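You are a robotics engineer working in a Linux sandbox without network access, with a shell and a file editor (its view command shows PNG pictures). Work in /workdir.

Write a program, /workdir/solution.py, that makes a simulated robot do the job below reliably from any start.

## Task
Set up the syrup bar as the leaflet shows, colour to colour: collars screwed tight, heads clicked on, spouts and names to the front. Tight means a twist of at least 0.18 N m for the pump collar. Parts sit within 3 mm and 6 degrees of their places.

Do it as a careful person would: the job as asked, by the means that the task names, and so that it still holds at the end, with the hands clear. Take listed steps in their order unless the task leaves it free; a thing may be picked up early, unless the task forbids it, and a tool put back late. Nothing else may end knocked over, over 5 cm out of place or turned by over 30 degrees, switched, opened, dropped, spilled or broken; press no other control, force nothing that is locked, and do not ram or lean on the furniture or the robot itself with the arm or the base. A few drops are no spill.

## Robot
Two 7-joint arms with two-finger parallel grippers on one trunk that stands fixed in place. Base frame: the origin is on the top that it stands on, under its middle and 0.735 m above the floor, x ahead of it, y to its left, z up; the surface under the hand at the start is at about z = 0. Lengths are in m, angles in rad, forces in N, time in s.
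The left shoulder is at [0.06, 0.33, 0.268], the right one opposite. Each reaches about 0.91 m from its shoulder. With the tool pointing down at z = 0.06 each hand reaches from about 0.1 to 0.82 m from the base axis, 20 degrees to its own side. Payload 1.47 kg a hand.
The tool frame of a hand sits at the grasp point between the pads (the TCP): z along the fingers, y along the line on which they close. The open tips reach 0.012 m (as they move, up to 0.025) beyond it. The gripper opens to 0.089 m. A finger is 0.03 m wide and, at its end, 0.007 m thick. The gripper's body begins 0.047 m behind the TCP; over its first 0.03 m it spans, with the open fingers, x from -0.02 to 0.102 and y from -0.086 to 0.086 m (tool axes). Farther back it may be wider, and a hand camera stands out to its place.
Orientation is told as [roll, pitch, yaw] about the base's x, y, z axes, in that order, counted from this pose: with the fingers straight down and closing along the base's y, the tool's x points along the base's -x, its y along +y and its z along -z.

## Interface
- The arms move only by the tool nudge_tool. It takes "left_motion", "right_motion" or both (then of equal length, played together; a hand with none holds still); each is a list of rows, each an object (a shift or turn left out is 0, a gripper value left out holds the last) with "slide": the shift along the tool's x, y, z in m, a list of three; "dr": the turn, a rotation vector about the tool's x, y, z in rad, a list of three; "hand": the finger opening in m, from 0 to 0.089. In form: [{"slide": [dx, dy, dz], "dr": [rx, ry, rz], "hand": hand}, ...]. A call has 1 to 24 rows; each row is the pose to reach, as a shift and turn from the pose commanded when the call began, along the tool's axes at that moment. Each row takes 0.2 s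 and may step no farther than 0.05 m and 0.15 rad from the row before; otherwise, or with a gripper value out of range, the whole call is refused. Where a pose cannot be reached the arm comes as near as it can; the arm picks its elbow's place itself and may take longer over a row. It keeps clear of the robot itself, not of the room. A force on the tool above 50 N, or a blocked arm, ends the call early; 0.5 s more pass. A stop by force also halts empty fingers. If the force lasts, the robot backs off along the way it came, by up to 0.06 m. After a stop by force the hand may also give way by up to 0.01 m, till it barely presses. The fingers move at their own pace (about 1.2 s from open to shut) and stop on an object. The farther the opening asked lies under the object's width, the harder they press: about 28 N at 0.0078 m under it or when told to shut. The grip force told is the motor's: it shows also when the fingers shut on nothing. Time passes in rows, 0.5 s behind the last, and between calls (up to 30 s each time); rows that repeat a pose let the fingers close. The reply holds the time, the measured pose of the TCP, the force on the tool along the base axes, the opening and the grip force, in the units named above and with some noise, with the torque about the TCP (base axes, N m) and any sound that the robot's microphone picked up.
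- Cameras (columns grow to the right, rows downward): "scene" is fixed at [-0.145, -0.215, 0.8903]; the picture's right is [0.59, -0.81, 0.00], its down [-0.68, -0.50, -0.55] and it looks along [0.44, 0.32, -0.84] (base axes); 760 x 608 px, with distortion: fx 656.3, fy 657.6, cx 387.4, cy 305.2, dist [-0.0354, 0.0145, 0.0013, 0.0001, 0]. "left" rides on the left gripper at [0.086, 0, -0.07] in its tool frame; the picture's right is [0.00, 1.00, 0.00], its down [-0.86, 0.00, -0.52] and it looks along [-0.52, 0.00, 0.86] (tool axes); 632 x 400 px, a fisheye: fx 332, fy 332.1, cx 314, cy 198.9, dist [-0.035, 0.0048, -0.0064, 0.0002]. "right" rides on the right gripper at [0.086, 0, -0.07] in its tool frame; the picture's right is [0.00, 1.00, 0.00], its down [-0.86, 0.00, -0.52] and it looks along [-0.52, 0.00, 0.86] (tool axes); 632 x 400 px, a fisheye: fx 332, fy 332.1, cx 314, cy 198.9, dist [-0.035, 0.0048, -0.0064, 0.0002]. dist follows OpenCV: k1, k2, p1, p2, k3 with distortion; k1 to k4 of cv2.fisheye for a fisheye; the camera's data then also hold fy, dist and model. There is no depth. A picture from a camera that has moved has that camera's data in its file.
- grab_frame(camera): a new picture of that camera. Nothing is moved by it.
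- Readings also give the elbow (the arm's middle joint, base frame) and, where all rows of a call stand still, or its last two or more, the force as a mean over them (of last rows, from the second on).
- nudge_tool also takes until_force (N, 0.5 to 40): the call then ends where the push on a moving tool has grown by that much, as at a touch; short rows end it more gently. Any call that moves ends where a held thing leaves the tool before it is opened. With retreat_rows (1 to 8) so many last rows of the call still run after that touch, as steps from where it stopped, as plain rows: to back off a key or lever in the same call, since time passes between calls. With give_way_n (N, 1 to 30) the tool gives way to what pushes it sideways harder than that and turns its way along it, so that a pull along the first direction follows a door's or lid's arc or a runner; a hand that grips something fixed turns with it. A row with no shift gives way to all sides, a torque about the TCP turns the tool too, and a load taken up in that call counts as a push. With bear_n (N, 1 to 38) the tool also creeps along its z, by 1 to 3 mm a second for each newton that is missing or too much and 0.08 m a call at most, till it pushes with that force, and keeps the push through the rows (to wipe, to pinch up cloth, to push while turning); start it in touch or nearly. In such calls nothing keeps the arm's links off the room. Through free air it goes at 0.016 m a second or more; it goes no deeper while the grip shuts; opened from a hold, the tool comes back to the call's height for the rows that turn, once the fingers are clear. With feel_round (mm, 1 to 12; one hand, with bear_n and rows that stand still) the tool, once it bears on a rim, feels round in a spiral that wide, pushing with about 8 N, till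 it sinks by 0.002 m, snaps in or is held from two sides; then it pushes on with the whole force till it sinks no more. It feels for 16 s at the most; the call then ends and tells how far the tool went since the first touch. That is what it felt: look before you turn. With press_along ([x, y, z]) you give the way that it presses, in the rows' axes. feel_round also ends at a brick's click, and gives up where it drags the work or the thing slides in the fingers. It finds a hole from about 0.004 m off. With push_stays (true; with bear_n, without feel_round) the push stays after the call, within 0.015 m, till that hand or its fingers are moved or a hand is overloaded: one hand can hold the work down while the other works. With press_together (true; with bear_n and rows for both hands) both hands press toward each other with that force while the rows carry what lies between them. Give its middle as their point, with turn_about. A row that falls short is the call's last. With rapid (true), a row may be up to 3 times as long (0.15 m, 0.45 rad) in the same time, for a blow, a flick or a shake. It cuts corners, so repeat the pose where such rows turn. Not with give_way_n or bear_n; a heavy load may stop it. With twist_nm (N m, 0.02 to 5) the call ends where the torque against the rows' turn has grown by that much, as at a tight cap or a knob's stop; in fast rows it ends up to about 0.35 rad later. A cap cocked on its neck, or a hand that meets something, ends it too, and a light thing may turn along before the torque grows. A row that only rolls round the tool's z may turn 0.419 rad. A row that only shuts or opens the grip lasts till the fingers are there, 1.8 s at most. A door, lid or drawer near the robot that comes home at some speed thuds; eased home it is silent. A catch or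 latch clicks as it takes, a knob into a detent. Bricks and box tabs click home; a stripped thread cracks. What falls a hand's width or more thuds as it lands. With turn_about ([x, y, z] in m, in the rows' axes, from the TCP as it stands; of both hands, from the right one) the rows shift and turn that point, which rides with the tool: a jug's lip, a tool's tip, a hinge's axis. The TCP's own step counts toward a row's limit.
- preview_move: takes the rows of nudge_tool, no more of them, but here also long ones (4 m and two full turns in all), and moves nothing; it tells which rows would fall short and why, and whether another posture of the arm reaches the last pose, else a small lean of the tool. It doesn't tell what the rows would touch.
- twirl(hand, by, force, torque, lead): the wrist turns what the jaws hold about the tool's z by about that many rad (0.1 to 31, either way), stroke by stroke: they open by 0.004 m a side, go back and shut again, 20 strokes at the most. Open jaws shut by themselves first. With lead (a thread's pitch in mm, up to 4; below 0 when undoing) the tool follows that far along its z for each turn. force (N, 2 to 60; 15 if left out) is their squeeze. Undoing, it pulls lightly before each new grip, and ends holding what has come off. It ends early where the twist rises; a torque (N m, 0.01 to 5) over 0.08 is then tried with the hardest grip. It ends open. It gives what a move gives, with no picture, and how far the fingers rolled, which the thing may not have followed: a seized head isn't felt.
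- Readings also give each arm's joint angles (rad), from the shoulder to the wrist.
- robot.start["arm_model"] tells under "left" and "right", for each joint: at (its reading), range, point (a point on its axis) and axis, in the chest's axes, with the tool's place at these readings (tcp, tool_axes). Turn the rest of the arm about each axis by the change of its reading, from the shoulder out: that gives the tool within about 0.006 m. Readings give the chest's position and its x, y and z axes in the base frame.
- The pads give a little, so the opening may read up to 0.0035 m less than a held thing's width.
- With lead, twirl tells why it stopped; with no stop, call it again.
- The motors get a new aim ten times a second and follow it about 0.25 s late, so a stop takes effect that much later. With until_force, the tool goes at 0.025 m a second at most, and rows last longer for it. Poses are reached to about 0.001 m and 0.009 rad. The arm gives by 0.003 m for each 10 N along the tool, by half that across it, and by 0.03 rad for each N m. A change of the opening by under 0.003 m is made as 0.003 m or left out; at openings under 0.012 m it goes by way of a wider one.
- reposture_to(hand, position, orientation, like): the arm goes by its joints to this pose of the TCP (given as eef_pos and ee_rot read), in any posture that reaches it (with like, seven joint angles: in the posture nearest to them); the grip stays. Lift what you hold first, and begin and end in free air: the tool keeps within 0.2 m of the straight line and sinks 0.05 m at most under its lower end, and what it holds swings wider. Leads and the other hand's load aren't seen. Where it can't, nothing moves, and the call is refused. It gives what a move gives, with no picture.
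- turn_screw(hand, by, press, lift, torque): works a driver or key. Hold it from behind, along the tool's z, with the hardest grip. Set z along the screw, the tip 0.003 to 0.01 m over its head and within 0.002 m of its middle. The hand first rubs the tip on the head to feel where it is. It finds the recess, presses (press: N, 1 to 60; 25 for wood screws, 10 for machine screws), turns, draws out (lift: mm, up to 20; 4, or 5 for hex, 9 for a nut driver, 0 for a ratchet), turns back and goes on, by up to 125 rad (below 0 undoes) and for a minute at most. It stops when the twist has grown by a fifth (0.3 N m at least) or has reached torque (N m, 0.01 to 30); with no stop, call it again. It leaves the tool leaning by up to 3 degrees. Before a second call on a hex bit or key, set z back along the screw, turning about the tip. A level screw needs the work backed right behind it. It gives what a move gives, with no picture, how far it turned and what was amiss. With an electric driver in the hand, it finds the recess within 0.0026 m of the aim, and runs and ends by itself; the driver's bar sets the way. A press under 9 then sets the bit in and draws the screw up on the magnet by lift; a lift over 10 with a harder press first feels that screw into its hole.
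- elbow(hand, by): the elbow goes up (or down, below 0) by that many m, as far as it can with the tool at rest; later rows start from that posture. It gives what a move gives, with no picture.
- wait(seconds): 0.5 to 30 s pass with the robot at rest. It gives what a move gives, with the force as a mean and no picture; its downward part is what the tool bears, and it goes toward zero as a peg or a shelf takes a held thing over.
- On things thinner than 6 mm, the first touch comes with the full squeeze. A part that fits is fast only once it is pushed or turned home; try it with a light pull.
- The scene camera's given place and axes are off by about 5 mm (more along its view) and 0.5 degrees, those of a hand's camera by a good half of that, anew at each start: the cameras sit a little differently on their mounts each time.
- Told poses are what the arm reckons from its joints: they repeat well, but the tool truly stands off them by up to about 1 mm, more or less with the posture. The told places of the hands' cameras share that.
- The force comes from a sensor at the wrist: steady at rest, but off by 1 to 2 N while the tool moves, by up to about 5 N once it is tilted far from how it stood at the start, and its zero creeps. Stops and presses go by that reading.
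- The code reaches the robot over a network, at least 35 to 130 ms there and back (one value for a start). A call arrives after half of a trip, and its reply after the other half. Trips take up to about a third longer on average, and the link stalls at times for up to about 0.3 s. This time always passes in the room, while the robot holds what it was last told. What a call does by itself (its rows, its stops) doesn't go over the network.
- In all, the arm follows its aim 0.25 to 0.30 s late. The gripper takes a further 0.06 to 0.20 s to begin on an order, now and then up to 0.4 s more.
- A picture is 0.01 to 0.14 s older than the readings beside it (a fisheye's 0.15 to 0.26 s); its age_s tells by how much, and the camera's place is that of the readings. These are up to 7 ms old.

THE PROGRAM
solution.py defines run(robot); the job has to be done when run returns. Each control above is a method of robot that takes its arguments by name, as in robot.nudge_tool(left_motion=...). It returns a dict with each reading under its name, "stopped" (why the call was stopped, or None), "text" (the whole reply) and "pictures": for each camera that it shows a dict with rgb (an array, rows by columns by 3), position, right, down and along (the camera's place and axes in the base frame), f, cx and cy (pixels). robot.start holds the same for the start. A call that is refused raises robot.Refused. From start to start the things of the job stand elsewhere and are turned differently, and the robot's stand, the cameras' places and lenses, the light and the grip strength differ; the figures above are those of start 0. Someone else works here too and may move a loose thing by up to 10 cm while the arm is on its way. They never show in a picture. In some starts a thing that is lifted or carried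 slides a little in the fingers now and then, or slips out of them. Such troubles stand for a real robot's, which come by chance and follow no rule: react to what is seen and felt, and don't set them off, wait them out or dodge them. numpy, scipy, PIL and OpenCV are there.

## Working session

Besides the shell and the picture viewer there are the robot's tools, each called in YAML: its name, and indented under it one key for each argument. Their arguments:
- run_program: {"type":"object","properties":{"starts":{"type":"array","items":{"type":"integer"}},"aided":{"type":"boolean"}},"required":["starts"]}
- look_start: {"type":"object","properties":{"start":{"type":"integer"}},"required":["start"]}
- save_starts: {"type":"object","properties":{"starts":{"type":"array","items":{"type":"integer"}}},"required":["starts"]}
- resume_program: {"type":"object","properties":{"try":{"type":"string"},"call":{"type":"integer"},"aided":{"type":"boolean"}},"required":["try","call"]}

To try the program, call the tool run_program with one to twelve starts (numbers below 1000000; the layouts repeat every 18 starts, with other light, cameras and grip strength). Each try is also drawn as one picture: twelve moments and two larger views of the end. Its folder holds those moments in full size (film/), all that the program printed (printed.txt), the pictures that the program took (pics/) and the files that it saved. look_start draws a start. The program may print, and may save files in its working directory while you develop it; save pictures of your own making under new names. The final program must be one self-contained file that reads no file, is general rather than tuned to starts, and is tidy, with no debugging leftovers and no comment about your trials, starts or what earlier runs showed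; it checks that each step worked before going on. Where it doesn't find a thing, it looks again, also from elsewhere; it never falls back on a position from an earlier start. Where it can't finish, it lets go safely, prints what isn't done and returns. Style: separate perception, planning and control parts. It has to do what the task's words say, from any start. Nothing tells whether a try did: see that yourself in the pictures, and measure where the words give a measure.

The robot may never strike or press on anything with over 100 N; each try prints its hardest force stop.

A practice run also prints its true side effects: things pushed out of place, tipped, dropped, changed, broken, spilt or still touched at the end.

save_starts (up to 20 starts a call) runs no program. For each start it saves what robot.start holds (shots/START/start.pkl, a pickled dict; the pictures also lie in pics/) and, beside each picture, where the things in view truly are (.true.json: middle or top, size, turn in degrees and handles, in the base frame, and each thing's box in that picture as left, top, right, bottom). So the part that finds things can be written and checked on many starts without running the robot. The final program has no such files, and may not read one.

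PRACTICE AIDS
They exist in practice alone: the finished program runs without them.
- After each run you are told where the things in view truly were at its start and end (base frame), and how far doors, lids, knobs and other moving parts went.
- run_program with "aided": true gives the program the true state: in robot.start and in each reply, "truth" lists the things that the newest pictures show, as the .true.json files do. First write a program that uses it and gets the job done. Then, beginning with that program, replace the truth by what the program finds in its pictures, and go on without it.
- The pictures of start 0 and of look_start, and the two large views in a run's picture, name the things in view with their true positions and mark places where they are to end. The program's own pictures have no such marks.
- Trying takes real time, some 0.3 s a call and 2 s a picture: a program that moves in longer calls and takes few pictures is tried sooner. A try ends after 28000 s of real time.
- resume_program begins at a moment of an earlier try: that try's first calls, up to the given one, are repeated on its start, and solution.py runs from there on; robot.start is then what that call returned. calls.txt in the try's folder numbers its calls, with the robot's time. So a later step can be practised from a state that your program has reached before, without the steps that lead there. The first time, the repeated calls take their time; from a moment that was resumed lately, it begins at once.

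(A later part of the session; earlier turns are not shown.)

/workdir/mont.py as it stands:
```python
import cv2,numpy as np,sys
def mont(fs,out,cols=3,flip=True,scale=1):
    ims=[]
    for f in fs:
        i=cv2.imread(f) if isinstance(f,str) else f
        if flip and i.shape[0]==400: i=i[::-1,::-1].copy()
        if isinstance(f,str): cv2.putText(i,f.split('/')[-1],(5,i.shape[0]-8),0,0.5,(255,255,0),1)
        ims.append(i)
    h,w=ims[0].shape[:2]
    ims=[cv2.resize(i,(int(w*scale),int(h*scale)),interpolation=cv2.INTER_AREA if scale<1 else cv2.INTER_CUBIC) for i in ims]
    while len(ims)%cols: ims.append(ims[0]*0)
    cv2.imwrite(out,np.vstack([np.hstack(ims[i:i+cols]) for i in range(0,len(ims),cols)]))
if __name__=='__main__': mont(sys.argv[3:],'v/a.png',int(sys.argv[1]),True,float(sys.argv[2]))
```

```bash
cd /workdir; cat src/h_job.py; cat dbg.py build.py
```

```text
# ======================================================================================
# The job
# ======================================================================================

# Where the hands look round from: side, the tool's x, y, z, and the direction from it to its camera.
LOOKOUTS = (('left', 0.36, 0.2, 0.4, 0.0), ('right', 0.36, -0.2, 0.4, 0.0), ('left', 0.3, 0.25, 0.38, -1.6),
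            ('left', 0.33, 0.33, 0.36, -2.1), ('left', 0.36, 0.45, 0.38, 0.3), ('left', 0.24, 0.42, 0.36, 1.6),
            ('left', 0.3, 0.1, 0.28, -0.6), ('right', 0.3, -0.25, 0.36, -1.3), ('right', 0.25, -0.1, 0.3, 2.8),
            ('right', 0.3, 0.05, 0.36, 1.4), ('right', 0.33, 0.05, 0.28, 0.2))
BENEATH = {'bottle': (), 'pump': ('bottle',), 'collar': ('pump', 'bottle'), 'head': ('pump', 'collar', 'bottle'), 'card': ()}
# The force with which a part is set on its seat, and how far above it it may then stand.
SETTING = {'bottle': (6, 0.004), 'pump': (5, 0.004), 'collar': (4, 0.009), 'head': (11, 0.0098), 'card': (4, 0.004)}
AIM_OFFSETS = 0.001 * np.array([(0, 0), (0, 0), (1, 0), (-1, 0), (0, 1), (0, -1), (1.4, 1.4), (-1.4, -1.4), (1.4, -1.4), (-1.4, 1.4)])
TWIST = 0.25
GUARD = 9               # N; ends a move that should touch nothing
TROUBLES_PER_STEP = 10


class Job:
    def __init__(self, robot):
        self.robot, self.scene = robot, Scene()
        self.arms = {side: Arm(robot, side) for side in SIDES}
        self.seated, self.done = set(), set()

    # ---- getting about

    def now(self):
        return {side: arm.joints for side, arm in self.arms.items()}

    def others(self, thing):
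        return [each for each in self.scene.things if each is not thing]

    def riding(self, arm):
        return finger_balls(arm.gap) + (load_balls(arm.load, arm.in_hand) if arm.load else [])

    def rise(self, arm):
        height = headroom(arm.pose, self.riding(arm))
        if height > 0.004:
            self.go(arm, raised(arm.pose, height))

    def go(self, arm, target, **options):
        stopped = arm.move(target, **options)
        if stopped or apart(arm.pose, target) > 0.008:
            raise Trouble(f'the {arm.side} hand did not get through: {stopped or "out of reach"}')

    def travel(self, arm, postures):
        """Goes to the last of the postures, with the other arm clear of all of them."""
        self.rise(arm)
        paths = plan_travel(arm.side, postures, self.scene.things, self.riding(arm), self.now())
        if paths is None:
            raise Trouble(f'the {arm.side} arm has no clear way')
        self.arms[other(arm.side)].follow(paths[0])
        arm.follow(paths[1])

    def check_column(self, arm, thing, tool, opening):
        if not reaches([tool], self.others(thing), finger_balls(opening), sides=[arm.side]):
            raise Trouble(f'there is no room for the hand at the {thing}')

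    # ---- looking

    def look(self, arm):
        arm.rest()
        return view_from(self.robot.grab_frame(camera=arm.side)['pictures'][arm.side], arm.side, self.arms)

    def look_from(self, side, x, y, z, bearing):
        """The view from a high place, in a list that is empty if the hand can't go there."""
        arm = self.arms[side]
        postures, price = Space(side, self.scene.things, self.riding(arm)).rate([[tool_down(x, y, z, bearing + np.pi)]])
        if np.isinf(price[0]) or not plan_travel(side, postures[0], self.scene.things, self.riding(arm), self.now()):
            return []
        self.travel(arm, postures[0])
        return [self.look(arm)]

    def survey(self):
        scene = self.scene
        views = [view_from(picture, camera, self.arms) for camera, picture in self.robot.start['pictures'].items()]
        scene.find_room(views)
        for arm in self.arms.values():
            self.go(arm, raised(arm.pose, max(0.36 - arm.pose[2, 3], 0.01)))
        for lookout in LOOKOUTS:
            views += self.look_from(*lookout)
            scene.find_room(views)
        scene.survey([view for view in views if view.fisheye], [arm.mount for arm in self.arms.values()])
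        scene.find_room([view for view in views if view.fisheye])
        DBG.survey(self)  #D

    def search(self):
        """Looks round until nothing is missing."""
        views = []
        for arm in self.arms.values():
            self.rise(arm)
        for lookout in LOOKOUTS:
            lost = [thing for thing in self.scene.missing() if all(thing is not arm.load for arm in self.arms.values())]
            if not lost:
                return
            views += self.look_from(*lookout)
            for thing in lost if len(views) > 1 else ():
                self.scene.find(thing, views, 0.45)

    def inspect(self, arm, body, views):
        """Adds a view, and refits what the hand holds and the things that it is about to meet."""
        scene, view = self.scene, self.look(arm)
        views.append(view)
        if arm.load:
            in_hand = scene.fit_in_hand(arm.load, arm.in_hand, arm.pose, view)
            if in_hand is None:
                raise Trouble(f'the {arm.load} is not seen in the hand')
            arm.in_hand = in_hand
        near = [thing for thing in scene.loose if thing.pose is not None and thing not in body
                and length((thing.pose - arm.pose)[:2, 3]) < 0.25]
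        lost = scene.gone(near, view) + ([] if not body or scene.refit(body, views) else body)
        for thing in lost:
            thing.pose = None
            self.seated.discard(thing)
            self.done.discard(thing)
        if lost:
            raise Trouble('not where it was: ' + ', '.join(map(str, lost)))

    # ---- handling

    def take(self, transfer):
        """Closes a hand on a thing, looking at it again on the way down."""
        thing, grasp, arm = transfer.thing, transfer.grasp, self.arms[transfer.pick.side]
        grip, views = GRIPS[thing.kind], []
        body = [thing] if thing in self.scene.loose else []
        if abs(arm.gap - grip.opening) > 0.003:
            self.rise(arm)
            arm.grip(grip.opening)
        self.travel(arm, transfer.pick.postures)
        top = np.vstack([solid.corners for solid in thing.solids])[:, 2].max()
        for height in (top - grasp[2, 3] + fingertip(grip.opening) + 0.015, 0.0):
            self.inspect(arm, body, views)
            self.check_column(arm, thing, thing.pose @ grasp, grip.opening)
            self.go(arm, raised(thing.pose @ grasp, height), step=0.02 if height else 0.003, until_force=GUARD if height else 5)
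        self.inspect(arm, body, views)
        if apart(arm.pose, thing.pose @ grasp) > 0.004:
            raise Trouble(f'the {thing} is not between the fingers')
        arm.grip(grip.squeeze)
        DBG.note('took', thing, arm)  #D
        if abs(arm.gap - grip.width) > 0.003:
            raise Trouble(f'the fingers did not close on the {thing}')
        return arm

    def release(self, arm, opening):
        arm.grip(opening)
        arm.load = None
        self.go(arm, raised(arm.pose, 0.03), step=0.01)

    def pick(self, transfer):
        part, arm = transfer.thing, self.take(transfer)
        in_hand = inverse(arm.pose) @ part.pose
        pinch = carry(in_hand, GRIPS[part.kind].pinch)
        arm.load, arm.in_hand, part.pose = part, shifted(in_hand, (0, -pinch[1], 0)), None
        self.go(arm, raised(arm.pose, 0.03), step=0.006)
        self.rise(arm)

    def supports(self, part):
        return [self.scene.parts[kind][part.colour] for kind in BENEATH[part.kind]] or [self.scene.caddy]

    def seat(self, part):
        """Where a part belongs: squared to the caddy, and in line with the parts beneath it."""
        seat, beneath = seat_of(part.kind, part.colour, self.scene.caddy.pose), self.supports(part)[0]
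        if beneath.kind in SEAT_HEIGHTS:
            seat[:3, 3] = beneath.pose[:3, 3] + (SEAT_HEIGHTS[part.kind] - SEAT_HEIGHTS[beneath.kind]) * UP
        return seat

    def put(self, arm):
        """Sets the held part on its seat, and keeps hold of it."""
        part, views = arm.load, []
        grip, (force, allowed) = GRIPS[part.kind], SETTING[part.kind]

        def tool_for(fit):
            return self.seat(part) @ flat_pose(0, 0, fit) @ inverse(arm.in_hand)

        fingers = finger_balls(grip.opening)
        ways = reaches([tool_for(fit) for fit in grip.fits], self.scene.things, fingers,
                       [load_balls(part, arm.in_hand)] * len(grip.fits), [arm.side])
        way = next((way for way in ways if has_room(way, self.scene.things, fingers, self.now())), None)
        if way is None:
            raise Trouble(f'the {part} cannot be brought to its place as it is held')
        fit = grip.fits[way.choice]
        self.travel(arm, way.postures)
        self.inspect(arm, self.supports(part), views)
        self.go(arm, raised(tool_for(fit), grip.entry + 0.008), step=0.02, until_force=GUARD)
        for offset in AIM_OFFSETS:
            self.inspect(arm, self.supports(part), views)
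            aim = shifted(tool_for(fit), self.scene.caddy.pose[:3, :2] @ offset)
            self.go(arm, raised(aim, grip.entry + 0.004), step=0.002)
            DBG.note('over', part, arm)  #D
            stopped = None
            for height in (0.03, -0.005) if grip.entry > 0.04 else (-0.005,):
                stopped = stopped or arm.move(raised(aim, height - force * 0.0006), step=0.004 if height > 0 else 0.0015, until_force=force)
            short = arm.pose[2, 3] - aim[2, 3]
            DBG.note(f'down {short * 1000:.1f} {bool(stopped)}', part, arm)  #D
            if abs(arm.gap - grip.width) > 0.003:
                raise Trouble(f'the {part} has left the fingers')
            if stopped and short < allowed:
                part.pose = raised(self.seat(part) @ flat_pose(0, 0, fit), max(short, 0) if allowed > 0.005 else 0)
                self.seated.add(part)
                return
            self.go(arm, raised(aim, grip.entry + 0.008), step=0.01)
            views = views[:1]
        raise Trouble(f'the {part} does not go in')

    def tighten(self, collar, arm):
        """Screws a collar down, with the hand that holds it if that can turn there."""
        grip, things = GRIPS['collar'], self.others(collar)
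        fingers, grasps = finger_balls(grip.opening), [grasp for grasp, price in grasps_of('collar') if not price]

        def can_turn(side, posture, idle=None):
            return Space(side, things, fingers, idle).clearance(twirl_postures(posture)).min() > 0.004

        if arm and not (arm.pose[2, 2] < -0.999 and can_turn(arm.side, arm.joints, self.now()[other(arm.side)])):
            arm = self.release(arm, grip.opening)
        if arm is None:
            ways = reaches([collar.pose @ grasp for grasp in grasps], things, fingers)
            way = next((way for way in ways if can_turn(way.side, way.postures[0])), None)
            if way is None:
                raise Trouble(f'no hand can turn at the {collar}')
            way = way._replace(postures=np.vstack([twirl_postures(way.postures[0]), way.postures]))
            arm = self.take(Transfer(0, collar, grasps[way.choice], way, way))
        reply = arm.twirl(by=20, force=20, torque=TWIST, lead=3)
        DBG.note(f'twirl {reply["stopped"]} {reply.get("fingers rolled")} {reply.get("heard")}', collar, arm)  #D
        self.release(arm, grip.opening)
        collar.pose = self.seat(collar)
        if 'twist' not in str(reply['stopped']):
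            raise Trouble(f'the {collar} did not come tight')
        return arm

    def click(self, head, arm):
        """Presses a head home with the shut fingertips."""
        if arm:
            self.release(arm, GRIPS['head'].opening)
        pressing = [self.seat(head) @ tool_down(0, 0, HEAD_TOP + fingertip(0), yaw) for yaw in ROUND]
        things = self.others(head)
        ways = [way for way in reaches(pressing, things, finger_balls(0)) if has_room(way, things, finger_balls(0), self.now())]
        if not ways:
            raise Trouble(f'no hand can press the {head}')
        way = min(ways, key=lambda way: way.price + 0.2 * np.abs(way.postures[0] - self.now()[way.side]).max())
        arm, home = self.arms[way.side], pressing[way.choice]
        self.rise(arm)
        arm.grip(0)
        self.travel(arm, way.postures)
        self.go(arm, raised(home, 0.016), step=0.01, until_force=GUARD)
        arm.rest()
        idle = arm.force
        arm.move(home, step=0.0015, until_force=4)
        pushed, clicked = np.zeros(3), False
        while not clicked and (arm.force - idle)[2] < 40 and pushed[2] > -0.06:
            step = 0.0002 * (arm.force - idle) * [1, 1, 0] - 0.003 * UP
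            reply = arm.push(step)
            pushed += step
            clicked = bool(reply.get('heard'))
            DBG.note(f'press {reply.get("heard")}', head, arm, clicked)  #D
            if reply['stopped']:
                break
        arm.push(0.01 * UP - pushed)
        if not clicked:
            raise Trouble(f'the {head} did not click')
        head.pose = self.seat(head)
        return arm

    def verify(self, part, arm):
        """Looks whether a part sits in its place."""
        views = []
        arm.grip(max(arm.gap, 0.07)) if part.kind == 'head' else None
        view = self.look(arm)
        if not self.scene.refit([part], [view], ON_ITS_SEAT):
            part.pose = None
            self.seated.discard(part)
            raise Trouble(f'the {part} is not seen in its place')
        error = inverse(self.seat(part)) @ part.pose
        DBG.note(f'verify {(error[:3, 3] * 1000).round(1)} {np.degrees(wrap(yaw_of(error), np.pi / 2)):.1f}', part, arm)  #D
        if part.kind != 'bottle':
            part.pose = self.seat(part)
        self.done.add(part)

    def advance(self, parts):
        """Brings one of the parts to its place and fastens it."""
        self.search()
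        arm = next((arm for arm in self.arms.values() if arm.load), None)
        part = arm.load if arm else next((part for part in parts if part in self.seated), None)
        if part is None:
            transfers = [plan_transfer(part, self.seat(part), self.scene.things, self.now()) for part in parts if part.pose is not None]
            if not any(transfers):
                raise Trouble('out of sight or reach: ' + ', '.join(map(str, parts)))
            transfer = min(filter(None, transfers), key=lambda transfer: transfer.price)
            part, arm = transfer.thing, self.arms[transfer.pick.side]
            self.pick(transfer)
        if part not in self.seated:
            self.put(arm)
        if part.kind == 'collar':
            arm = self.tighten(part, arm)
        elif part.kind == 'head':
            arm = self.click(part, arm)
        else:
            self.release(arm, GRIPS[part.kind].opening)
        self.verify(part, arm)

    def recover(self):
        for arm in self.arms.values():
            arm.rest()
            if arm.load and abs(arm.gap - GRIPS[arm.load.kind].width) > 0.003:
                arm.load = None
            if not arm.load and headroom(arm.pose, self.riding(arm)) > 0.004:
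                arm.grip(min(arm.gap + 0.015, WIDE_OPEN))
            self.rise(arm)

    def step(self, kind):
        for _ in range(3 + TROUBLES_PER_STEP):
            parts = [part for part in self.scene.parts[kind].values() if part not in self.done]
            if not parts:
                return
            try:
                self.advance(parts)
            except Trouble as trouble:
                print(f'Trying again: {trouble}')
                DBG.trouble(self)  #D
                self.recover()
        raise Trouble(f'the {kind}s could not be finished')

    def slide(self, transfer, goal):
        """Drags a heavy or bulky thing over the table."""
        thing = transfer.thing
        self.travel(self.arms[transfer.pick.side], np.vstack([transfer.put.postures, transfer.pick.postures]))
        arm = self.take(transfer)
        in_hand = inverse(arm.pose) @ thing.pose
        arm.move(goal @ inverse(in_hand), step=0.006)
        thing.pose = arm.pose @ in_hand
        thing.pose = flat_pose(*thing.pose[:2, 3], yaw_of(thing.pose))
        DBG.note('slid', thing, arm)  #D
        self.release(arm, GRIPS[thing.kind].opening)
        self.rise(arm)
        if thing in self.scene.loose:
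            self.scene.find(thing, [self.look(arm)])

    def work(self):
        scene = self.scene
        self.survey()
        self.search()
        fixed = [thing for thing in scene.fixtures if thing is not scene.rack]
        plan = plan_slide(scene.caddy, scene.things, self.now(), lambda pose: card_price(pose, fixed, self.now()),
                          2.6, (0, 0.04, 0.07), (0, -0.25, 0.25, -0.45, 0.45))
        if plan:
            self.slide(*plan)
        for kind in ('bottle', 'pump', 'collar', 'head'):
            self.step(kind)
        home = scene.rack.pose
        plan = plan_slide(scene.rack, scene.things, self.now(), lambda pose: card_price(
            scene.caddy.pose, fixed + [Thing('rack', None, pose)], self.now()), 1.8, (0.04, 0.08, 0.12), (0,))
        if plan:
            self.slide(*plan)
        self.step('card')
        if plan:
            self.slide(plan_transfer(scene.rack, home, scene.things, self.now()), home)
        for arm in self.arms.values():
            self.rise(arm)


def run(robot):
    job = Job(robot)
    DBG.job = job  #D
    try:
        job.work()
    except (Trouble, robot.Refused) as trouble:
        print(f'Stopped: {trouble}')
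    DBG.end()  #D
import pickle, time, traceback
class DBG:
    job=None; lines=[]; n=0; t=0; truth=[]; events=[]; t0=time.time(); stopped=None; STOP=99
    @classmethod
    def say(c,*a):
        c.lines.append(f'{c.t:5.0f} p{c.n-1:<3d} '+' '.join(map(str,a))); open('log.txt','a').write(c.lines[-1]+'\n')
    @classmethod
    def reply(c,r):
        c.t=r.get('time',c.t)
        if r.get('truth'): c.truth=r['truth']
        odd={k:v for k,v in r.items() if k=='heard' or 'leant' in k or 'reach' in k or 'short' in k}
        if odd or (r.get('stopped') and 'grown' not in r['stopped']): c.say('   reply',r.get('stopped'),odd)
    @classmethod
    def picture(c,p,cam,arms):
        q=dict(p); q['rgb']=cv2.imencode('.png',np.ascontiguousarray(p['rgb']))[1]
        j=c.job; st=[(t.kind,t.colour,t.pose) for t in j.scene.things] if j else []
        pickle.dump(dict(n=c.n,cam=cam,pic=q,q={h:a.joints for h,a in arms.items()},gaps={h:a.gap for h,a in arms.items()},tools={h:a.pose for h,a in arms.items()},
            mounts={h:a.mount.copy() for h,a in arms.items()},things=st,load={h:(a.load.kind,a.load.colour,a.in_hand) for h,a in arms.items() if a.load}),open('views.pkl','ab')); c.n+=1
    @classmethod
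    def true_of(c,t,pose):
        out=[]
        for o in c.truth:
            if o['name'].split()[-1]==t.kind and (t.kind in('collar','caddy') or o['name'].startswith(t.colour)):
                mid={'bottle':(0,0,.061),'pump':(0,0,-.032),'collar':(0,0,.009),'head':(0,-.016,.012),'card':(0,0,.023),'caddy':(0,0,.02)}[t.kind]
                out.append((carry(pose,mid)-o['centre'])*1000)
        return ' err '+str(min(out,key=length).round(1)) if out else ''
    @classmethod
    def fit(c,body,views,shares,seen,tag='fit'):
        c.say('  ',tag,'; '.join(f'{t} {a:.2f}/{b:.2f}' for t,a,b in zip(body,shares,seen)),(body[0].pose[:3,3]*1000).round(1),f'{np.degrees(yaw_of(body[0].pose)):.1f} {np.degrees(tilt_of(body[0].pose)):.1f}',c.true_of(body[0],body[0].pose))
    @classmethod
    def note(c,what,t,arm,show=True):
        c.say(what if show else '   '+what,t,arm.side[0],(arm.pose[:3,3]*1000).round(1),'F',arm.force,'gap',arm.gap,'q',arm.joints.round(1))
    @classmethod
    def survey(c,j):
        c.say('survey',[str(t) for t in j.scene.missing()],[(a.mount[:3,3]*1000).round(1) for a in j.arms.values()])
    @classmethod
    def trouble(c,j):
        c.say('TROUBLE',traceback.format_exc().strip().split('\n')[-1]); c.STOP-=1
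        if c.STOP<=0: raise Trouble('debug stop')
    @classmethod
    def end(c): print('done',len(c.job.done),'pictures',c.n,'cpu %.0f'%time.process_time())
np.set_printoptions(suppress=True,linewidth=200)
import glob,sys
src=''.join(open(f).read() for f in sorted(glob.glob('/workdir/src/*.py')))
if not sys.argv[1:]: src=''.join(l for l in src.splitlines(True) if not l.rstrip().endswith('#D'))
for f in sys.argv[1:]: src+='\n\n'+(open(f).read() if f.endswith('.py') else f+'\n')
open('/workdir/solution.py','w').write(src); compile(src,'solution.py','exec'); print(src.count('\n'),'lines')
```

```bash
cd /workdir; cat src/c_arm.py src/f_planning.py
```

```text
# ======================================================================================
# The robot's body: kinematics, and balls that cover it
# ======================================================================================

SIDES = ('left', 'right')
MIRROR = {'left': -1, 'right': 1}
SHOULDER = {'left': np.array([0.06, 0.33, 0.268]), 'right': np.array([0.06, -0.33, 0.268])}
LINK_STEPS = np.array([[0, 0, 0], [0, 0, 0], [0, 0, 0.293], [0.0525, 0, 0], [-0.0775, 0, 0.3425],
                       [0, 0, 0], [-0.076, 0, 0.097], [0, 0, 0.1498]])
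JOINT_RANGE = np.array([[-3.054, -2.02, -3.054, -0.05, -3.054, -1.658, -3.054],
                        [3.054, 2.06, 3.054, 3.159, 3.054, 3.107, 3.054]])
JOINT_SPARE = np.array([[0.2, 0.05, 0.2, 0.65, 0.2, 0.1, 0.2], [0.2, 0.05, 0.2, 0.03, 0.2, 0.1, 0.2]])
TOOL = 8
WIDE_OPEN = 0.089

# link, x, y, z, radius
LINK_BALLS = np.array([
    (0, 0, 0, -.245, .06), (0, 0, 0, -.19, .055), (0, 0, 0, -.14, .052),
    (1, 0, 0, -.09, .05), (1, 0, 0, -.04, .05), (1, 0, 0, 0, .052), (1, 0, .035, 0, .052),
    (2, 0, .08, 0, .056), (2, 0, .08, .06, .048), (2, 0, .06, .115, .052), (2, 0, 0, .125, .052),
    (2, 0, 0, .17, .05),
    (3, 0, 0, -.07, .05), (3, .005, 0, -.02, .05), (3, .0525, .005, 0, .05), (3, .0525, -.04, 0, .048),
    (4, 0, -.085, 0, .052), (4, -.03, -.085, .045, .045), (4, -.06, -.075, .085, .048),
    (4, -.0775, 0, .1, .05), (4, -.0775, -.03, .09, .05), (4, -.0775, 0, .16, .048),
    (5, 0, 0, -.14, .046), (5, 0, -.04, -.11, .03), (5, 0, -.075, -.075, .028), (5, 0, -.075, 0, .04),
    (5, 0, -.075, -.04, .03),
    (6, 0, -.025, 0, .042), (6, 0, .015, 0, .046), (6, -.076, 0, -.015, .046), (6, -.076, 0, .035, .044),
    (6, -.076, 0, .075, .042),
    (8, 0, 0, -.066, .023), (8, 0, 0, -.098, .031), (8, 0, .048, -.165, .012), (8, .055, 0, -.108, .012),
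    *[(8, x, sign * y, z, radius) for sign in (-1, 1)
      for x, y, z, radius in ((0, .03, -.066, .023), (0, .022, -.098, .031), (0, .008, -.135, .04),
                              (-.043, .01, -.091, .016), (-.043, .01, -.108, .016), (.091, .006, -.083, .021))]])
MAST_BALLS = np.array([(0, 0, .025, .052), (.04, 0, .075, .035), (-.05, 0, .075, .035), (-.125, .01, .8, .075)]
                      + [(-.16 * t, 0, .09 + .63 * t, .028) for t in np.linspace(0, 1, 16)])


def joint_turn(axis, angles):
    """Rotation matrices about y (axis 1) or z (axis 2)."""
    a, b = (2, 0) if axis == 1 else (0, 1)
    turn = np.zeros(np.shape(angles) + (3, 3))
    turn[..., axis, axis] = 1
    turn[..., a, a] = turn[..., b, b] = np.cos(angles)
    turn[..., b, a] = np.sin(angles)
    turn[..., a, b] = -turn[..., b, a]
    return turn


def link_frames(side, joints):
    """Origins and axes of the base, the seven links and the tool, for any array of postures."""
    joints = np.asarray(joints, float)
    origins = [np.broadcast_to(SHOULDER[side], joints.shape[:-1] + (3,))]
    axes = [np.broadcast_to(np.eye(3), joints.shape[:-1] + (3, 3))]
    for i in range(7):
        origins.append(origins[-1] + axes[-1] @ LINK_STEPS[i])
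        axes.append(axes[-1] @ (joint_turn(1, joints[..., i]) if i % 2
                                else joint_turn(2, MIRROR[side] * joints[..., i])))
    origins.append(origins[-1] + axes[-1] @ LINK_STEPS[7])
    axes.append(axes[-1] * [-1, -1, 1])
    return np.stack(origins, -2), np.stack(axes, -3)


def tool_at(side, joints):
    origins, axes = link_frames(side, joints)
    return pose_of(origins[TOOL], axes[TOOL])


def postures_for(side, tools):
    """Joint angles for tool poses, with the elbow up and in the arm's plane, and which of them are valid."""
    tools = np.asarray(tools)
    wrist = tools[:, :3, 3] - (LINK_STEPS[6, 2] + LINK_STEPS[7, 2]) * tools[:, :3, 2] - SHOULDER[side]
    heading, out, high = np.arctan2(wrist[:, 1], wrist[:, 0]), length(wrist[:, :2]) + LINK_STEPS[6, 0], wrist[:, 2]
    upper, fore = LINK_STEPS[2] + LINK_STEPS[3], LINK_STEPS[4]
    span = np.hypot(out, high)

    def lean(link, other, sign):
        cosine = (link @ link + span ** 2 - other @ other) / (2 * length(link) * span)
        return np.arctan2(out, high) + sign * np.arccos(np.clip(cosine, -1, 0.999)) - np.arctan2(link[0], link[2])

    shoulder, elbow, zero = lean(upper, fore, -1), lean(fore, upper, 1), 0 * span
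    roll = heading - np.arctan2(tools[:, 0, 1], -tools[:, 1, 1])
    joints = np.column_stack([MIRROR[side] * heading, shoulder, zero, elbow - shoulder, zero, np.pi - elbow,
                              MIRROR[side] * roll])
    for _ in range(12):
        origins, axes = link_frames(side, joints)
        miss = np.hstack([tools[:, :3, 3] - origins[:, TOOL],
                          turn_of(tools[:, :3, :3] @ axes[:, TOOL].transpose(0, 2, 1))])
        hinges = np.stack([axes[:, i + 1, :, 1] if i % 2 else MIRROR[side] * axes[:, i + 1, :, 2] * (i != 2)
                           for i in range(7)], 1)
        effect = np.dstack([np.cross(hinges, origins[:, TOOL:] - origins[:, 1:TOOL]), hinges])
        step = (effect @ np.linalg.solve(effect.transpose(0, 2, 1) @ effect + 1e-5 * np.eye(6), miss[..., None]))[..., 0]
        joints += step / np.maximum(1, np.abs(step).max(1, keepdims=True) / 0.4)
    joints[:, 6] = wrap(joints[:, 6])
    inside = np.all((joints > JOINT_RANGE[0] + JOINT_SPARE[0]) & (joints < JOINT_RANGE[1] - JOINT_SPARE[1]), axis=1)
    return joints, inside & (length(miss) < 1e-3)


def fingertip(gap):
    """How far the fingers reach beyond the tool's origin."""
    return np.interp(gap, [0, 0.037, 0.052, 0.07, WIDE_OPEN], [0.025, 0.0245, 0.0225, 0.0185, 0.012])


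def finger_solids(gap):
    """The fingers and their knuckles in the tool's frame."""
    tip = fingertip(gap)
    return [block('finger', width, thick, tip - back, tip - front, (0, sign * (gap / 2 + inset + thick / 2)))
            for sign in (-1, 1)
            for width, inset, thick, back, front in ((0.03, 0, 0.008, 0.045, 0), (0.02, 0.002, 0.013, 0.06, 0.022),
                                                     (0.024, 0.002, 0.032, 0.09, 0.052))]


def arm_balls(side, joints, extra=()):
    """Middles and radii of the balls that cover an arm, and of extra ones that ride on its tool."""
    balls = np.vstack([LINK_BALLS, *[(TOOL, *ball) for ball in extra]])
    balls[balls[:, 0] < TOOL, 2] *= MIRROR[side]
    origins, axes = link_frames(side, joints)
    links = balls[:, 0].astype(int)
    return origins[..., links, :] + (axes[..., links, :, :] @ balls[:, 1:4, None])[..., 0], balls[:, 4]


def body_solids(postures, gaps, camera):
    """The robot as solids with their poses, as far as it can hide things from a camera."""
    placed = [(disc(None, 2 * r, -r, r), pose_of(at)) for *at, r in MAST_BALLS]
    for side in SIDES:
        middles, radii = arm_balls(side, postures[side])
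        placed += [(disc(None, 2 * r, -r, r), pose_of(at)) for at, r, link in zip(middles, radii, LINK_BALLS[:, 0])
                   if side != camera or link < 6]
        placed += [(solid, tool_at(side, postures[side])) for solid in finger_solids(gaps[side])]
    return placed


# ======================================================================================
# Planning: grasps, clearances and paths
# ======================================================================================

class Grip(NamedTuple):
    pinch: tuple        # in the part's frame
    pad: tuple          # the same point in the tool's frame
    floor: float        # the fingertips stay above this height of the part
    width: float
    opening: float
    squeeze: float      # the opening asked for to hold it
    yaws: tuple         # of the tool about the pinch
    leans: tuple        # of the tool about the closing line, best first; below 0 lowers the camera
    fits: tuple         # the yaws at which the part fits its seat
    entry: float        # height above its seat at which it may first touch


ROUND = tuple(np.arange(12) * np.pi / 6)
SQUARE = ROUND[::3]
ACROSS = (np.pi / 2, -np.pi / 2)
UPRIGHT = (0, -0.25, 0.25, -0.45)
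GRIPS = {
    'bottle': Grip((0, 0, 0.082), (0, 0, 0.013), 0.05, 0.0495, 0.076, 0.0, SQUARE, UPRIGHT + (0.45, -0.65, 0.65), SQUARE, 0.026),
    'pump': Grip((0, 0, 0.011), (0, 0, 0.019), 0.0045, 0.0147, 0.035, 0.0, ROUND, UPRIGHT, ROUND, 0.108),
    'collar': Grip((0, 0, 0.009), (0, 0, 0.017), 0.002, 0.037, 0.056, 0.0, ROUND, UPRIGHT, ROUND, 0.057),
    'head': Grip((0, 0, 0.021), (0, 0, 0.007), 0.003, 0.0255, 0.045, 0.0, tuple(np.outer((1, 0.8, 1.2), ACROSS).flat),
                 UPRIGHT, (0,), 0.013),
    'card': Grip((0, 0, 0.038), (-0.006, 0, 0.0155), 0.02, 0.052, 0.064, 0.048, ACROSS[:1],
                 (-0.55, -0.47, -0.65, -0.4, -0.8), (0,), 0.016),
    'caddy': Grip((0.04, POCKET_Y, 0.028), (0, 0, 0.017), 0.018, 0.028, 0.05, 0.0, ACROSS, UPRIGHT[:1], (0,), 0.0),
    'rack': Grip((0, 0, 0.116), (0, 0, 0.006), 0.09, 0.044, 0.066, 0.0, (0, np.pi), UPRIGHT, (0,), 0.0),
}
OVER_ALL = 0.215        # nothing on the table but the leaflet is this high
ROOMY = 0.015           # more clearance than this earns nothing
SWEEP = np.array([0.5, 0.5, 0.3, 0.3, 0.2, 0.2, 0.08])      # about how far a radian of each joint moves the hand


def tool_down(x, y, z, yaw, lean=0.0):
    return flat_pose(x, y, yaw, z) @ pose_of(turn=TOOL_DOWN) @ pose_of(turn=(0, lean, 0))


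def grasps_of(kind):
    """Tool poses in a part's frame, each with a price for being less handy."""
    grip = GRIPS[kind]
    for yaw, (rank, lean) in itertools.product(grip.yaws, enumerate(grip.leans)):
        tool = tool_down(*grip.pinch, yaw, lean) @ inverse(pose_of(grip.pad))
        lowest = carry(tool, [(x, 0, fingertip(grip.width)) for x in (-0.015, 0.015)])[:, 2].min()
        yield raised(tool, max(grip.floor - lowest, 0)), 0.25 * rank


def finger_balls(gap):
    tip = fingertip(gap)
    return [(x, sign * (gap / 2 + out), tip - back, radius) for sign in (-1, 1)
            for xs, out, back, radius in (((-0.011, 0, 0.011), 0.004, 0.0045, 0.0045), ((-0.011, 0.011), 0.004, 0.014, 0.005),
                                          ((-0.007, 0.007), 0.008, 0.028, 0.009), ((-0.007, 0.007), 0.008, 0.043, 0.009),
                                          ((0,), 0.019, 0.064, 0.017), ((0,), 0.022, 0.085, 0.02))
            for x in xs]


def load_balls(thing, in_hand):
    """Balls in the tool's frame that cover a held part."""
    balls = []
    for solid in thing.solids:
        radius = length(solid.half[:2]) if solid.corner < solid.half[0] else solid.half[0]
        balls += [(*carry(in_hand @ solid.frame, (0, 0, z)), radius)
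                  for z in np.linspace(-1, 1, 5) * max(solid.half[2] - radius / 2, 0)]
    return balls


def headroom(tool, balls):
    """How far the tool has to rise for the balls that ride on it to pass over everything."""
    balls = np.vstack([LINK_BALLS[LINK_BALLS[:, 0] == TOOL, 1:], balls])
    return OVER_ALL - (carry(tool, balls[:, :3])[:, 2] - balls[:, 3]).min()


def column(tool, balls):
    """Tool poses on the way straight up from this one to where it can travel."""
    rise = max(headroom(tool, balls), 0.04)
    return [raised(tool, share * rise) for share in (0, 0.08, 0.2, 0.4, 0.7, 1)]


def other(side):
    return SIDES[1 - SIDES.index(side)]


def high_posture(side, heading, radius, height, roll=0.0):
    """A posture with the tool pointing down; the heading counts outward from straight ahead."""
    heading = -MIRROR[side] * heading
    x, y = SHOULDER[side][:2] + radius * np.array([np.cos(heading), np.sin(heading)])
    return postures_for(side, [tool_down(x, y, height, heading + np.pi - MIRROR[side] * roll)])[0][0]


PARKS = {side: [high_posture(side, heading, radius, 0.42, roll) for heading in (0.8, 1.3, 0.3, 1.8, 2.3, -0.2)
                for radius, roll in ((0.3, 0), (0.42, 0), (0.3, 1.5), (0.2, 1.5))] for side in SIDES}


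def gaps_between(middles, radii, balls):
    """For balls at an array of places, the gap to the nearest of a list of fixed balls."""
    return (cdist(middles.reshape(-1, 3), balls[:, :3]) - balls[:, 3]).min(1).reshape(middles.shape[:-1]) - radii


class Space:
    """The room that one arm has among the things, the mast and the other arm."""

    def __init__(self, side, things, riding, idle=None):
        """riding: balls of the fingers and their load; idle: the other arm's posture, if it is settled."""
        self.side, self.riding = side, riding
        self.obstacles = Obstacles([placed for thing in things for placed in thing.placed()])
        balls = np.column_stack(arm_balls(other(side), np.zeros(7) if idle is None else idle, finger_balls(WIDE_OPEN)))
        self.bodies = np.vstack([balls[:6] if idle is None else balls, MAST_BALLS])
        self.links = np.concatenate([LINK_BALLS[:, 0], np.full(len(riding), TOOL + 1)])

    def from_bodies(self, postures):
        middles, radii = arm_balls(self.side, postures, self.riding)
        return gaps_between(middles, radii, self.bodies)[:, self.links >= 2].min(1) - 0.012

    def clearance(self, postures, floor=0.0):
        """The least gap round the arm at each posture. Down at the table the hand needs less room."""
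        middles, radii = arm_balls(self.side, postures, self.riding)
        low, far, fingers = self.links <= 2, self.links >= 5, self.links > TOOL
        things = np.minimum(self.obstacles.distance(middles), middles[..., 2] - floor) - radii
        things -= np.select([self.links < TOOL, self.links == TOOL], [0.01, 0.002], 0.0)
        if not floor:
            things[:, self.links == TOOL] *= 1.6
            things[:, fingers] = 4 * (self.obstacles.distance(middles[:, fingers]) - radii[fingers])
        itself = length(middles[:, far, None] - middles[:, None, low]) - radii[far, None] - radii[low] - 0.02
        return np.min([things[:, self.links > 2].min(1), itself.min((1, 2)), self.from_bodies(postures)], axis=0)

    def rate(self, columns):
        """For lists of tool poses: the postures along each and its price, which is inf where it is not clear."""
        columns = np.asarray(columns)
        joints, valid = postures_for(self.side, columns.reshape(-1, 4, 4))
        joints, valid = joints.reshape(*columns.shape[:2], 7), valid.reshape(columns.shape[:2]).all(1)
        valid &= np.abs(np.diff(joints, axis=1)).max((1, 2), initial=0) < 1.0
        gap = np.full(len(columns), -1.0)
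        if valid.any():
            gap[valid] = self.clearance(joints[valid].reshape(-1, 7)).reshape(valid.sum(), -1).min(1)
        price = (2 * (1 - np.minimum(gap / ROOMY, 1)) + 2 * (np.abs(joints[..., 6]).max(1) / 2.85) ** 6
                 + ramp(joints[..., 3].max(1), 2.9, 3.15) + 0.6 * ramp(-joints[..., 3].min(1), -1.9, -0.7)
                 + ramp(np.abs(joints[..., 4]).max(1), 0.8, 2.0))
        return joints, np.where(gap > 0, price, np.inf)

    def path(self, start, goal):
        """Postures that lead from start to goal high over the table, or None."""
        floor = OVER_ALL - 0.02
        needed = min(ROOMY, *(self.clearance(np.array([start, goal]), floor) - 0.003))
        routes = [[goal]]
        for radius, height in ((0.42, 0.42), (0.3, 0.42), (0.2, 0.42), (0.2, 0.32), (0.3, 0.5), (0.16, 0.5)):
            bent = high_posture(self.side, 0, radius, height) * [0, 1, 1, 1, 1, 1, 0]
            leave, arrive = (bent + end * [1, 0, 0, 0, 0, 0, 1] for end in (start, goal))
            routes += [[(leave + arrive) / 2, goal], [leave, goal], [arrive, goal], [leave, arrive, goal]]
        for route in routes:
            legs = list(zip([start] + route, route))
            swept = np.vstack([np.linspace(a, b, 2 + int(np.abs(b - a) @ SWEEP / 0.012)) for a, b in legs])
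            if self.clearance(swept, floor).min() >= needed:
                return [stop for a, b in legs for stop in np.linspace(a, b, 2 + int(np.abs(b - a)[:6].max()))[1:]]
        return None


def parks_for(side, postures, things, riding, idle):
    """Postures of the other arm that leave room for these of this arm, the best first."""
    parks = [idle] + list(itertools.compress(PARKS[other(side)], Space(
        other(side), things, finger_balls(WIDE_OPEN)).clearance(np.array(PARKS[other(side)])) > ROOMY))
    room = np.minimum([Space(side, [], riding, park).from_bodies(postures).min() for park in parks], 0.05).round(3)
    return [parks[k] for k in np.argsort(-room, kind='stable') if room[k] > 0]


def plan_travel(side, postures, things, riding, now):
    """Paths for the other arm to make way and for this arm to reach the last of the postures, or None."""
    idle = other(side)
    for park in parks_for(side, postures, things, riding, now[idle]):
        away = [] if park is now[idle] else Space(idle, things, finger_balls(WIDE_OPEN), now[side]).path(now[idle], park)
        there = None if away is None else Space(side, things, riding, park).path(now[side], postures[-1])
        if there:
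            return away, there
    return None


class Reach(NamedTuple):
    price: float
    side: str
    choice: int             # which of the tool poses on offer
    postures: np.ndarray    # from the tool pose up to where the arm travels


def reaches(tools, things, fingers, loads=None, sides=SIDES):
    """The ways to get to any of the tool poses from above, the cheapest first; loads has balls for each pose."""
    columns, found = [column(tool, fingers + load) for tool, load in zip(tools, loads or itertools.repeat([]))], []
    for side in sides:
        postures, prices = Space(side, things, fingers).rate(columns)
        found += [Reach(prices[k], side, k, postures[k]) for k in np.flatnonzero(np.isfinite(prices))]
    return sorted(found, key=lambda reach: reach.price)


def has_room(reach, things, fingers, now):
    return bool(parks_for(reach.side, reach.postures, things, fingers, now[other(reach.side)]))


class Transfer(NamedTuple):
    price: float
    thing: Thing
    grasp: np.ndarray       # the tool's pose in the thing's frame
    pick: Reach
    put: Reach


def plan_transfer(thing, goal, things, now):
    """The best grasp with which one arm can both take a thing and set it at the goal, or None."""
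    grip = GRIPS[thing.kind]
    things, fingers = [each for each in things if each is not thing], finger_balls(grip.opening)
    grasps, handiness = zip(*grasps_of(thing.kind))
    loads = [load_balls(thing, inverse(grasp)) for grasp in grasps] if thing.kind in SEAT_HEIGHTS else None
    picks, puts = (reaches([pose @ grasp for grasp in grasps], things, fingers, loads) for pose in (thing.pose, goal))
    turned = np.array([[flat_pose(0, 0, fit) @ grasp for fit in grip.fits] for grasp in grasps])
    alike = (np.abs(turned[:, :, None] - np.array(grasps)).max((3, 4)) < 1e-6).any(1)
    pairs = [Transfer(pick.price + put.price + handiness[pick.choice], thing, grasps[pick.choice], pick, put)
             for pick in picks for put in puts if pick.side == put.side and alike[pick.choice, put.choice]]
    return next((pair for pair in sorted(pairs, key=lambda pair: pair.price)
                 if has_room(pair.pick, things, fingers, now) and has_room(pair.put, things, fingers, now)), None)


def twirl_postures(posture):
    """The postures through which the wrist may roll from this one."""
    return np.array([[*posture[:6], roll] for roll in np.linspace(-3, 3, 21)])


def card_price(caddy, fixtures, now):
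    """How awkward the worst card slot is to reach once the caddy stands full at this pose."""
    things = fixtures + [Thing('caddy', None, caddy)] + [
        Thing(kind, colour, seat_of(kind, colour, caddy)) for kind in ('bottle', 'collar', 'head') for colour in COLOURS]
    grasps, handiness = zip(*grasps_of('card'))
    fingers, loads = finger_balls(GRIPS['card'].opening), [load_balls(Thing('card'), inverse(grasp)) for grasp in grasps]
    worst = 0.0
    for colour in COLOURS:
        puts = reaches([seat_of('card', colour, caddy) @ grasp for grasp in grasps], things, fingers, loads)
        worst = max(worst, next((put.price + handiness[put.choice] for put in puts
                                 if has_room(put, things, fingers, now)), np.inf))
        if np.isinf(worst):
            break
    return worst


def slides_of(thing, things, distances, angles):
    """Yields the poses to which a thing can be slid without touching anything, each with a price."""
    obstacles = Obstacles([placed for each in things if each is not thing for placed in each.placed()])
    half = np.vstack([solid.corners for solid in thing.solids]).max(0)
    rim = np.array([(x, y, z) * half for x in np.linspace(-1, 1, 21) for y in np.linspace(-1, 1, 9) for z in (0.2, 1)])
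    feet = np.array([(0, 0, 0, 0.055)] + [(*SHOULDER[side][:2], 0, 0.07) for side in SIDES])
    for distance, angle in itertools.product(distances, angles):
        for heading in np.arange(12 if distance else 1) * np.pi / 6:
            shift = distance * np.array([np.cos(heading), np.sin(heading), 0])
            way = [shifted(thing.pose, share * shift) @ flat_pose(0, 0, share * angle) for share in (0.4, 0.7, 1)]
            swept = np.vstack([carry(pose, rim) for pose in way])
            if min(obstacles.distance(swept).min(), gaps_between(swept * [1, 1, 0], 0, feet).min(), swept[:, 0].min() - 0.02) > 0.012:
                yield way[-1], 10 * distance + abs(angle)


def plan_slide(thing, things, now, price_at, bearable, distances, angles):
    """The transfer and goal that bring price_at(pose) lowest by sliding a thing, or None if it is as well left."""
    standing = price_at(thing.pose)
    if standing < bearable:
        return None
    offers = sorted(((price_at(goal) + price, goal) for goal, price in slides_of(thing, things, distances, angles)),
                    key=lambda offer: offer[0])
    for price, goal in offers:
        transfer = plan_transfer(thing, goal, things, now) if price < standing - 0.5 else None
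        if transfer:
            return transfer, goal
    return None
```

```bash
cd /workdir; head -75 runs/015_start16/log.txt | cut -c1-170 | sed -n 38,75p; cat dv.py dev.py; ls runs/015_start16 runs/015_start16/pics | head -20
```

```text
  241 p30  down -2.5 True green bottle r [367.5  85.  108.1] F [ 0.7 -0.4 -1.8] gap 0.0495 q [ 0.9  0.3 -0.   2.   0.   0.8 -0.7]
  244 p31     fit green bottle 0.72/0.81 [367.7  83.2  12.2] 2.6 0.0  err [ 0.7 -1.8 -1.8]
  244 p31  verify [ 1.4 -0.  -2.3] 0.9 green bottle r [367.5  85.2 138.1] F [ 0.4 -0.1  0. ] gap 0.076 q [ 0.9  0.3  0.   2.   0.   0.9 -0.7]
  251 p32     fit green pump 0.88/0.83 [460.  402.6 120.2] -0.4 0.0  err [0.  0.6 0.2]
  260 p33     fit green pump 0.76/0.81 [459.9 402.3 120.1] -0.3 0.0  err [-0.1  0.3  0.1]
  266 p34     fit green pump 0.63/0.79 [459.8 402.1 119.9] 0.0 0.0  err [-0.2  0.1 -0.1]
  267 p34  took green pump l [459.9 401.9 149.8] F [-0.3 -0.2  0.3] gap 0.0147 q [-0.2 -0.1 -0.   2.4 -0.   0.8 -0.2]
  279 p35     held green pump 0.36/0.70 [369.8  83.2 325. ] -28.4 1.4  err [ 2.3 -0.3  1. ]
  279 p35     fit green bottle 0.80/0.61 [367.1  85.9  12.2] 1.6 0.0  err [ 0.1  0.9 -1.8]
  284 p36     held green pump 0.32/0.69 [367.3  86.1 251.2] -28.5 1.6  err [ 3.1 -1.4  1.2]
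  284 p36  TROUBLE <run_path>.Trouble: the green pump is not seen in the hand
  289 p37     held green pump 0.39/0.69 [367.8  85.7 325.6] -28.3 1.8  err [ 3.7 -0.7  1.6]
  289 p37     fit green bottle 0.83/0.61 [366.8  85.7  12.2] 1.8 0.0  err [-0.2  0.7 -1.8]
  294 p38     held green pump 0.38/0.70 [366.4  86.2 250.8] -28.4 1.4  err [ 4.1 -1.3  1.8]
  294 p38     fit green bottle 0.67/0.56 [366.2  86.   12.3] 1.9 0.0  err [-0.8  1.  -1.7]
  295 p38  over green pump l [366.4  84.2 274.1] F [-0.4  0.1 -0.3] gap 0.0147 q [ 0.6 -0.2  0.   2.1  0.   1.3  0.2]
  296 p38     reply stopped in row 3 (left hand): the force on the tool changed by as much as was asked; the commanded pose now lies on the row's line, as far along as th
  296 p38  down 111.6 True green pump l [366.6  84.2 273.6] F [-0.3 -0.7  0.3] gap 0.0147 q [ 0.6 -0.2  0.   2.1  0.   1.3  0.2]
  298 p39     held green pump 0.43/0.67 [366.   86.8 251.4] -28.5 2.3  err [ 6.2 -2.7  3.4]
  298 p39     fit green bottle 0.73/0.57 [366.3  85.9  12.5] 1.8 0.0  err [-0.7  0.9 -1.5]
  300 p39  over green pump l [368.1  83.5 272.7] F [-0.6 -0.3 -0.1] gap 0.0147 q [ 0.6 -0.2  0.   2.1  0.   1.4  0.2]
  302 p39     reply stopped in row 9 (left hand): the force on the tool changed by as much as was asked; the commanded pose now lies on the row's line, as far along as th
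  302 p39  down 88.1 True green pump l [367.5  83.  248.6] F [-0.4 -0.2 -0.1] gap 0.0147 q [ 0.6 -0.2  0.   2.1  0.   1.3  0.2]
  304 p40     held green pump 0.43/0.68 [365.9  86.7 252. ] -28.4 0.4  err [ 6.9 -2.1  4. ]
  304 p40     fit green bottle 0.75/0.58 [366.3  85.9  12.7] 2.2 0.0  err [-0.7  0.9 -1.3]
  306 p40  over green pump l [366.9  82.5 271.4] F [-0.1 -0.3 -0.2] gap 0.0147 q [ 0.6 -0.2  0.   2.1  0.   1.4  0.2]
  308 p40     reply stopped in row 8 (left hand): the force on the tool changed by as much as was asked; the commanded pose now lies on the row's line, as far along as th
  308 p40  down 88.5 True green pump l [368.   82.5 248.4] F [-0.2 -0.2 -0.2] gap 0.0147 q [ 0.6 -0.2  0.   2.1  0.   1.3  0.2]
  310 p41     held green pump 0.42/0.67 [365.6  85.  251.3] -28.2 0.2  err [ 7.6 -2.9  4.3]
  310 p41     fit green bottle 0.75/0.59 [366.3  85.8  12.9] 1.8 0.0  err [-0.7  0.8 -1.1]
  312 p41  over green pump l [367.7  84.6 271.7] F [-0.3  0.   0.1] gap 0.0147 q [ 0.6 -0.2  0.1  2.1  0.   1.3  0.2]
  314 p41     reply stopped in row 8 (left hand): the force on the tool changed by as much as was asked; the commanded pose now lies on the row's line, as far along as th
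  314 p41  down 88.3 True green pump l [367.2  84.  248. ] F [-0.1 -0.2 -0.3] gap 0.0147 q [ 0.6 -0.2  0.1  2.2  0.   1.3  0.2]
  316 p42     held green pump 0.44/0.66 [365.7  87.4 250.7] -28.2 0.9  err [ 7.2 -2.5  3.7]
  316 p42     fit green bottle 0.75/0.58 [366.2  85.8  13.1] 1.8 0.0  err [-0.8  0.8 -0.9]
  317 p42  over green pump l [368.5  83.1 272.6] F [-0.7  0.   0.1] gap 0.0147 q [ 0.6 -0.2  0.1  2.1  0.   1.3  0.2]
  320 p42     reply stopped in row 9 (left hand): the force on the tool changed by as much as was asked; the commanded pose now lies on the row's line, as far along as th
  320 p42  down 87.6 True green pump l [369.3  82.8 247.9] F [-0.2 -0.2  0. ] gap 0.0147 q [ 0.6 -0.2  0.1  2.2  0.   1.3  0.2]
from dev import *
import numpy as np, cv2
globals().update(lib())
def finger_scene(pic,gap):
    if pic['model']!='fisheye': return []
    v=View(pic,np.eye(4),[]); c=np.sqrt(1-.5155**2)
    cam=pose_of((.086,0,-.07),np.column_stack([[0,1,0],[-c,0,-.5155],[-.5155,0,c]]))
    T=v.told@inverse(cam); return [(s,T) for s in finger_solids(gap)]
def mk(f,mount=None,gap=.089):
    p=picture(f); v=View(p,np.eye(4) if mount is None else mount,finger_scene(p,gap)); v.name=f.split('/')[-1]; v.raw=p['rgb']; return v
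def draw(view,things,scale=3,box=None,reach=3,others=(),fingers=False,gamma=.75):
    im=np.clip(255*(view.raw[...,::-1]/255.)**gamma,0,255).astype(np.uint8); im=cv2.resize(im,None,fx=scale,fy=scale,interpolation=cv2.INTER_CUBIC)
    allp=[]
    for t in things:
        sc=Obstacles(view.robot_solids+[p for o in list(things)+list(others) if o is not t for p in o.placed()])
        o=Outline(t,t.pose,view,sc)
        if not len(o.points): continue
        d,w=o.edges(reach); allp.append(o.pixels)
        for p,n,di,wi in zip(o.pixels,o.normals,d,w):
            a=((p+.5)*scale-.5); cv2.circle(im,tuple((a*8).astype(int)),8,(255,255,0),-1,cv2.LINE_AA,3)
            if wi>.2: b=((p+di*n+.5)*scale-.5); cv2.circle(im,tuple((b*8).astype(int)),8,(255,0,255),-1,cv2.LINE_AA,3)
    if fingers:
        for s,T in view.robot_solids:
            P,_=Outline.trace(carry(T,s.corners),view.pose[:3,3],.005); cv2.polylines(im,[((view.project(P)+.5)*scale).astype(np.int32)],True,(0,255,0),1)
    if box:
        c=np.vstack(allp).mean(0)*scale if allp else (0,0); x=int(np.clip(c[0]-box/2,0,im.shape[1]-box)); y=int(np.clip(c[1]-box/2,0,im.shape[0]-box)); im=im[y:y+box,x:x+box]
    im=im[::-1,::-1].copy() if view.fisheye else im.copy()
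    cv2.putText(im,getattr(view,'name',''),(4,14),0,.45,(255,255,255),1); return im
def from_truth(t):
    n=t['name']; col=n.split()[0] if n.split()[0] in COLOURS else None
    kind={'bottle':'bottle','pump':'pump','collar':'collar','head':'head','card':'card','caddy':'caddy'}[n.split()[-1]]
    a=np.radians(t['yaw']); c=np.array(t['centre']); z=t['foot_top_z'][0]+(0.108 if kind=='pump' else 0)
    T=flat_pose(c[0],c[1],a,z)
    if kind=='head': T=T@pose_of((0,.016,0))
    return Thing(kind,col,T)
np.set_printoptions(precision=2,suppress=True,linewidth=200)
def resid(things,views,allt):
    for t in things:
        R=[]
        for v in views:
            o=Outline(t,t.pose,v,scenery_for(t,v,allt))
            if len(o.points)>8:
                d,w=o.edges(2); R.append(np.c_[d,w])
        if R:
            R=np.vstack(R); w=R[:,1]; print(f'  {str(t):14s} n {len(R):5d} clear {w.mean():.2f} mean {np.average(R[:,0],weights=w+1e-9):+.2f} rms {np.sqrt(np.average(R[:,0]**2,weights=w+1e-9)):.2f}',end=' '); print((t.pose[:3,3]-t.p0[:3,3])*1000,round(np.degrees(wrap(yaw_of(t.pose)-yaw_of(t.p0))),1))
def mshow(m): print('mount',m[:3,3]*1000,np.degrees(turn_of(m)))
def racks(T):
    out=[]
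    for kind,k2 in (('pump','rack'),('card','holder')):
        P=np.array([t.pose[:2,3] for t in T if t.kind==kind])
        if len(P)<3: continue
        d=np.linalg.svd(P-P.mean(0))[2][0]; out.append(Thing(k2,None,flat_pose(*P.mean(0),np.arctan2(d[1],d[0]))))
    return out
def startviews(s,cams=('scene','left','right')):
    d=pickle.load(open(f'shots/{s}/start.pkl','rb')); V=[]
    for c in cams:
        v=View(d['pictures'][c],np.eye(4),body_solids({h:d[h+'_joint angles'] for h in SIDES},{h:d[h+'_finger_gap'] for h in SIDES},c)); v.name=f'{s} {c}'; v.raw=d['pictures'][c]['rgb']; V.append(v)
    return V
class A_:
    pass
def logviews(d,mounts=None):
    mounts=mounts or {h:np.eye(4) for h in SIDES}; V=[]
    for i,(c,p,q,g,T) in enumerate(pickle.load(open(d+'/log.pkl','rb'))):
        v=View(p,mounts.get(c,np.eye(4)),body_solids(q,g,c)); v.name=f'{i} {c}'; v.raw=p['rgb']; v.cam=c; v.tools=T; v.q=q; v.gaps=g; V.append(v)
    return V,mounts
import glob,json,pickle,sys,time
from mont import mont
def lib(*names):
    class N:
        def __getattr__(s,k): return lambda *a,**k:None
    g={'DBG':N()}
    for f in sorted(glob.glob('/workdir/src/*.py')):
        if not names or f.split('/')[-1][0] in names: exec(compile(open(f).read(),f,'exec'),g)
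    return g
def picture(f):
    import cv2
    f=f.replace('.png',''); c=json.load(open(f+'.json')); c['rgb']=cv2.imread(f+'.png')[...,::-1].copy(); return c
runs/015_start16:
calls.txt
film
film.png
log.txt
pics
printed.txt
solution.py
views.pkl

runs/015_start16/pics:
000_left.json
000_left.png
000_right.json
000_right.png
000_scene.json
000_scene.png
006_left.json
006_left.png
011_right.json
```

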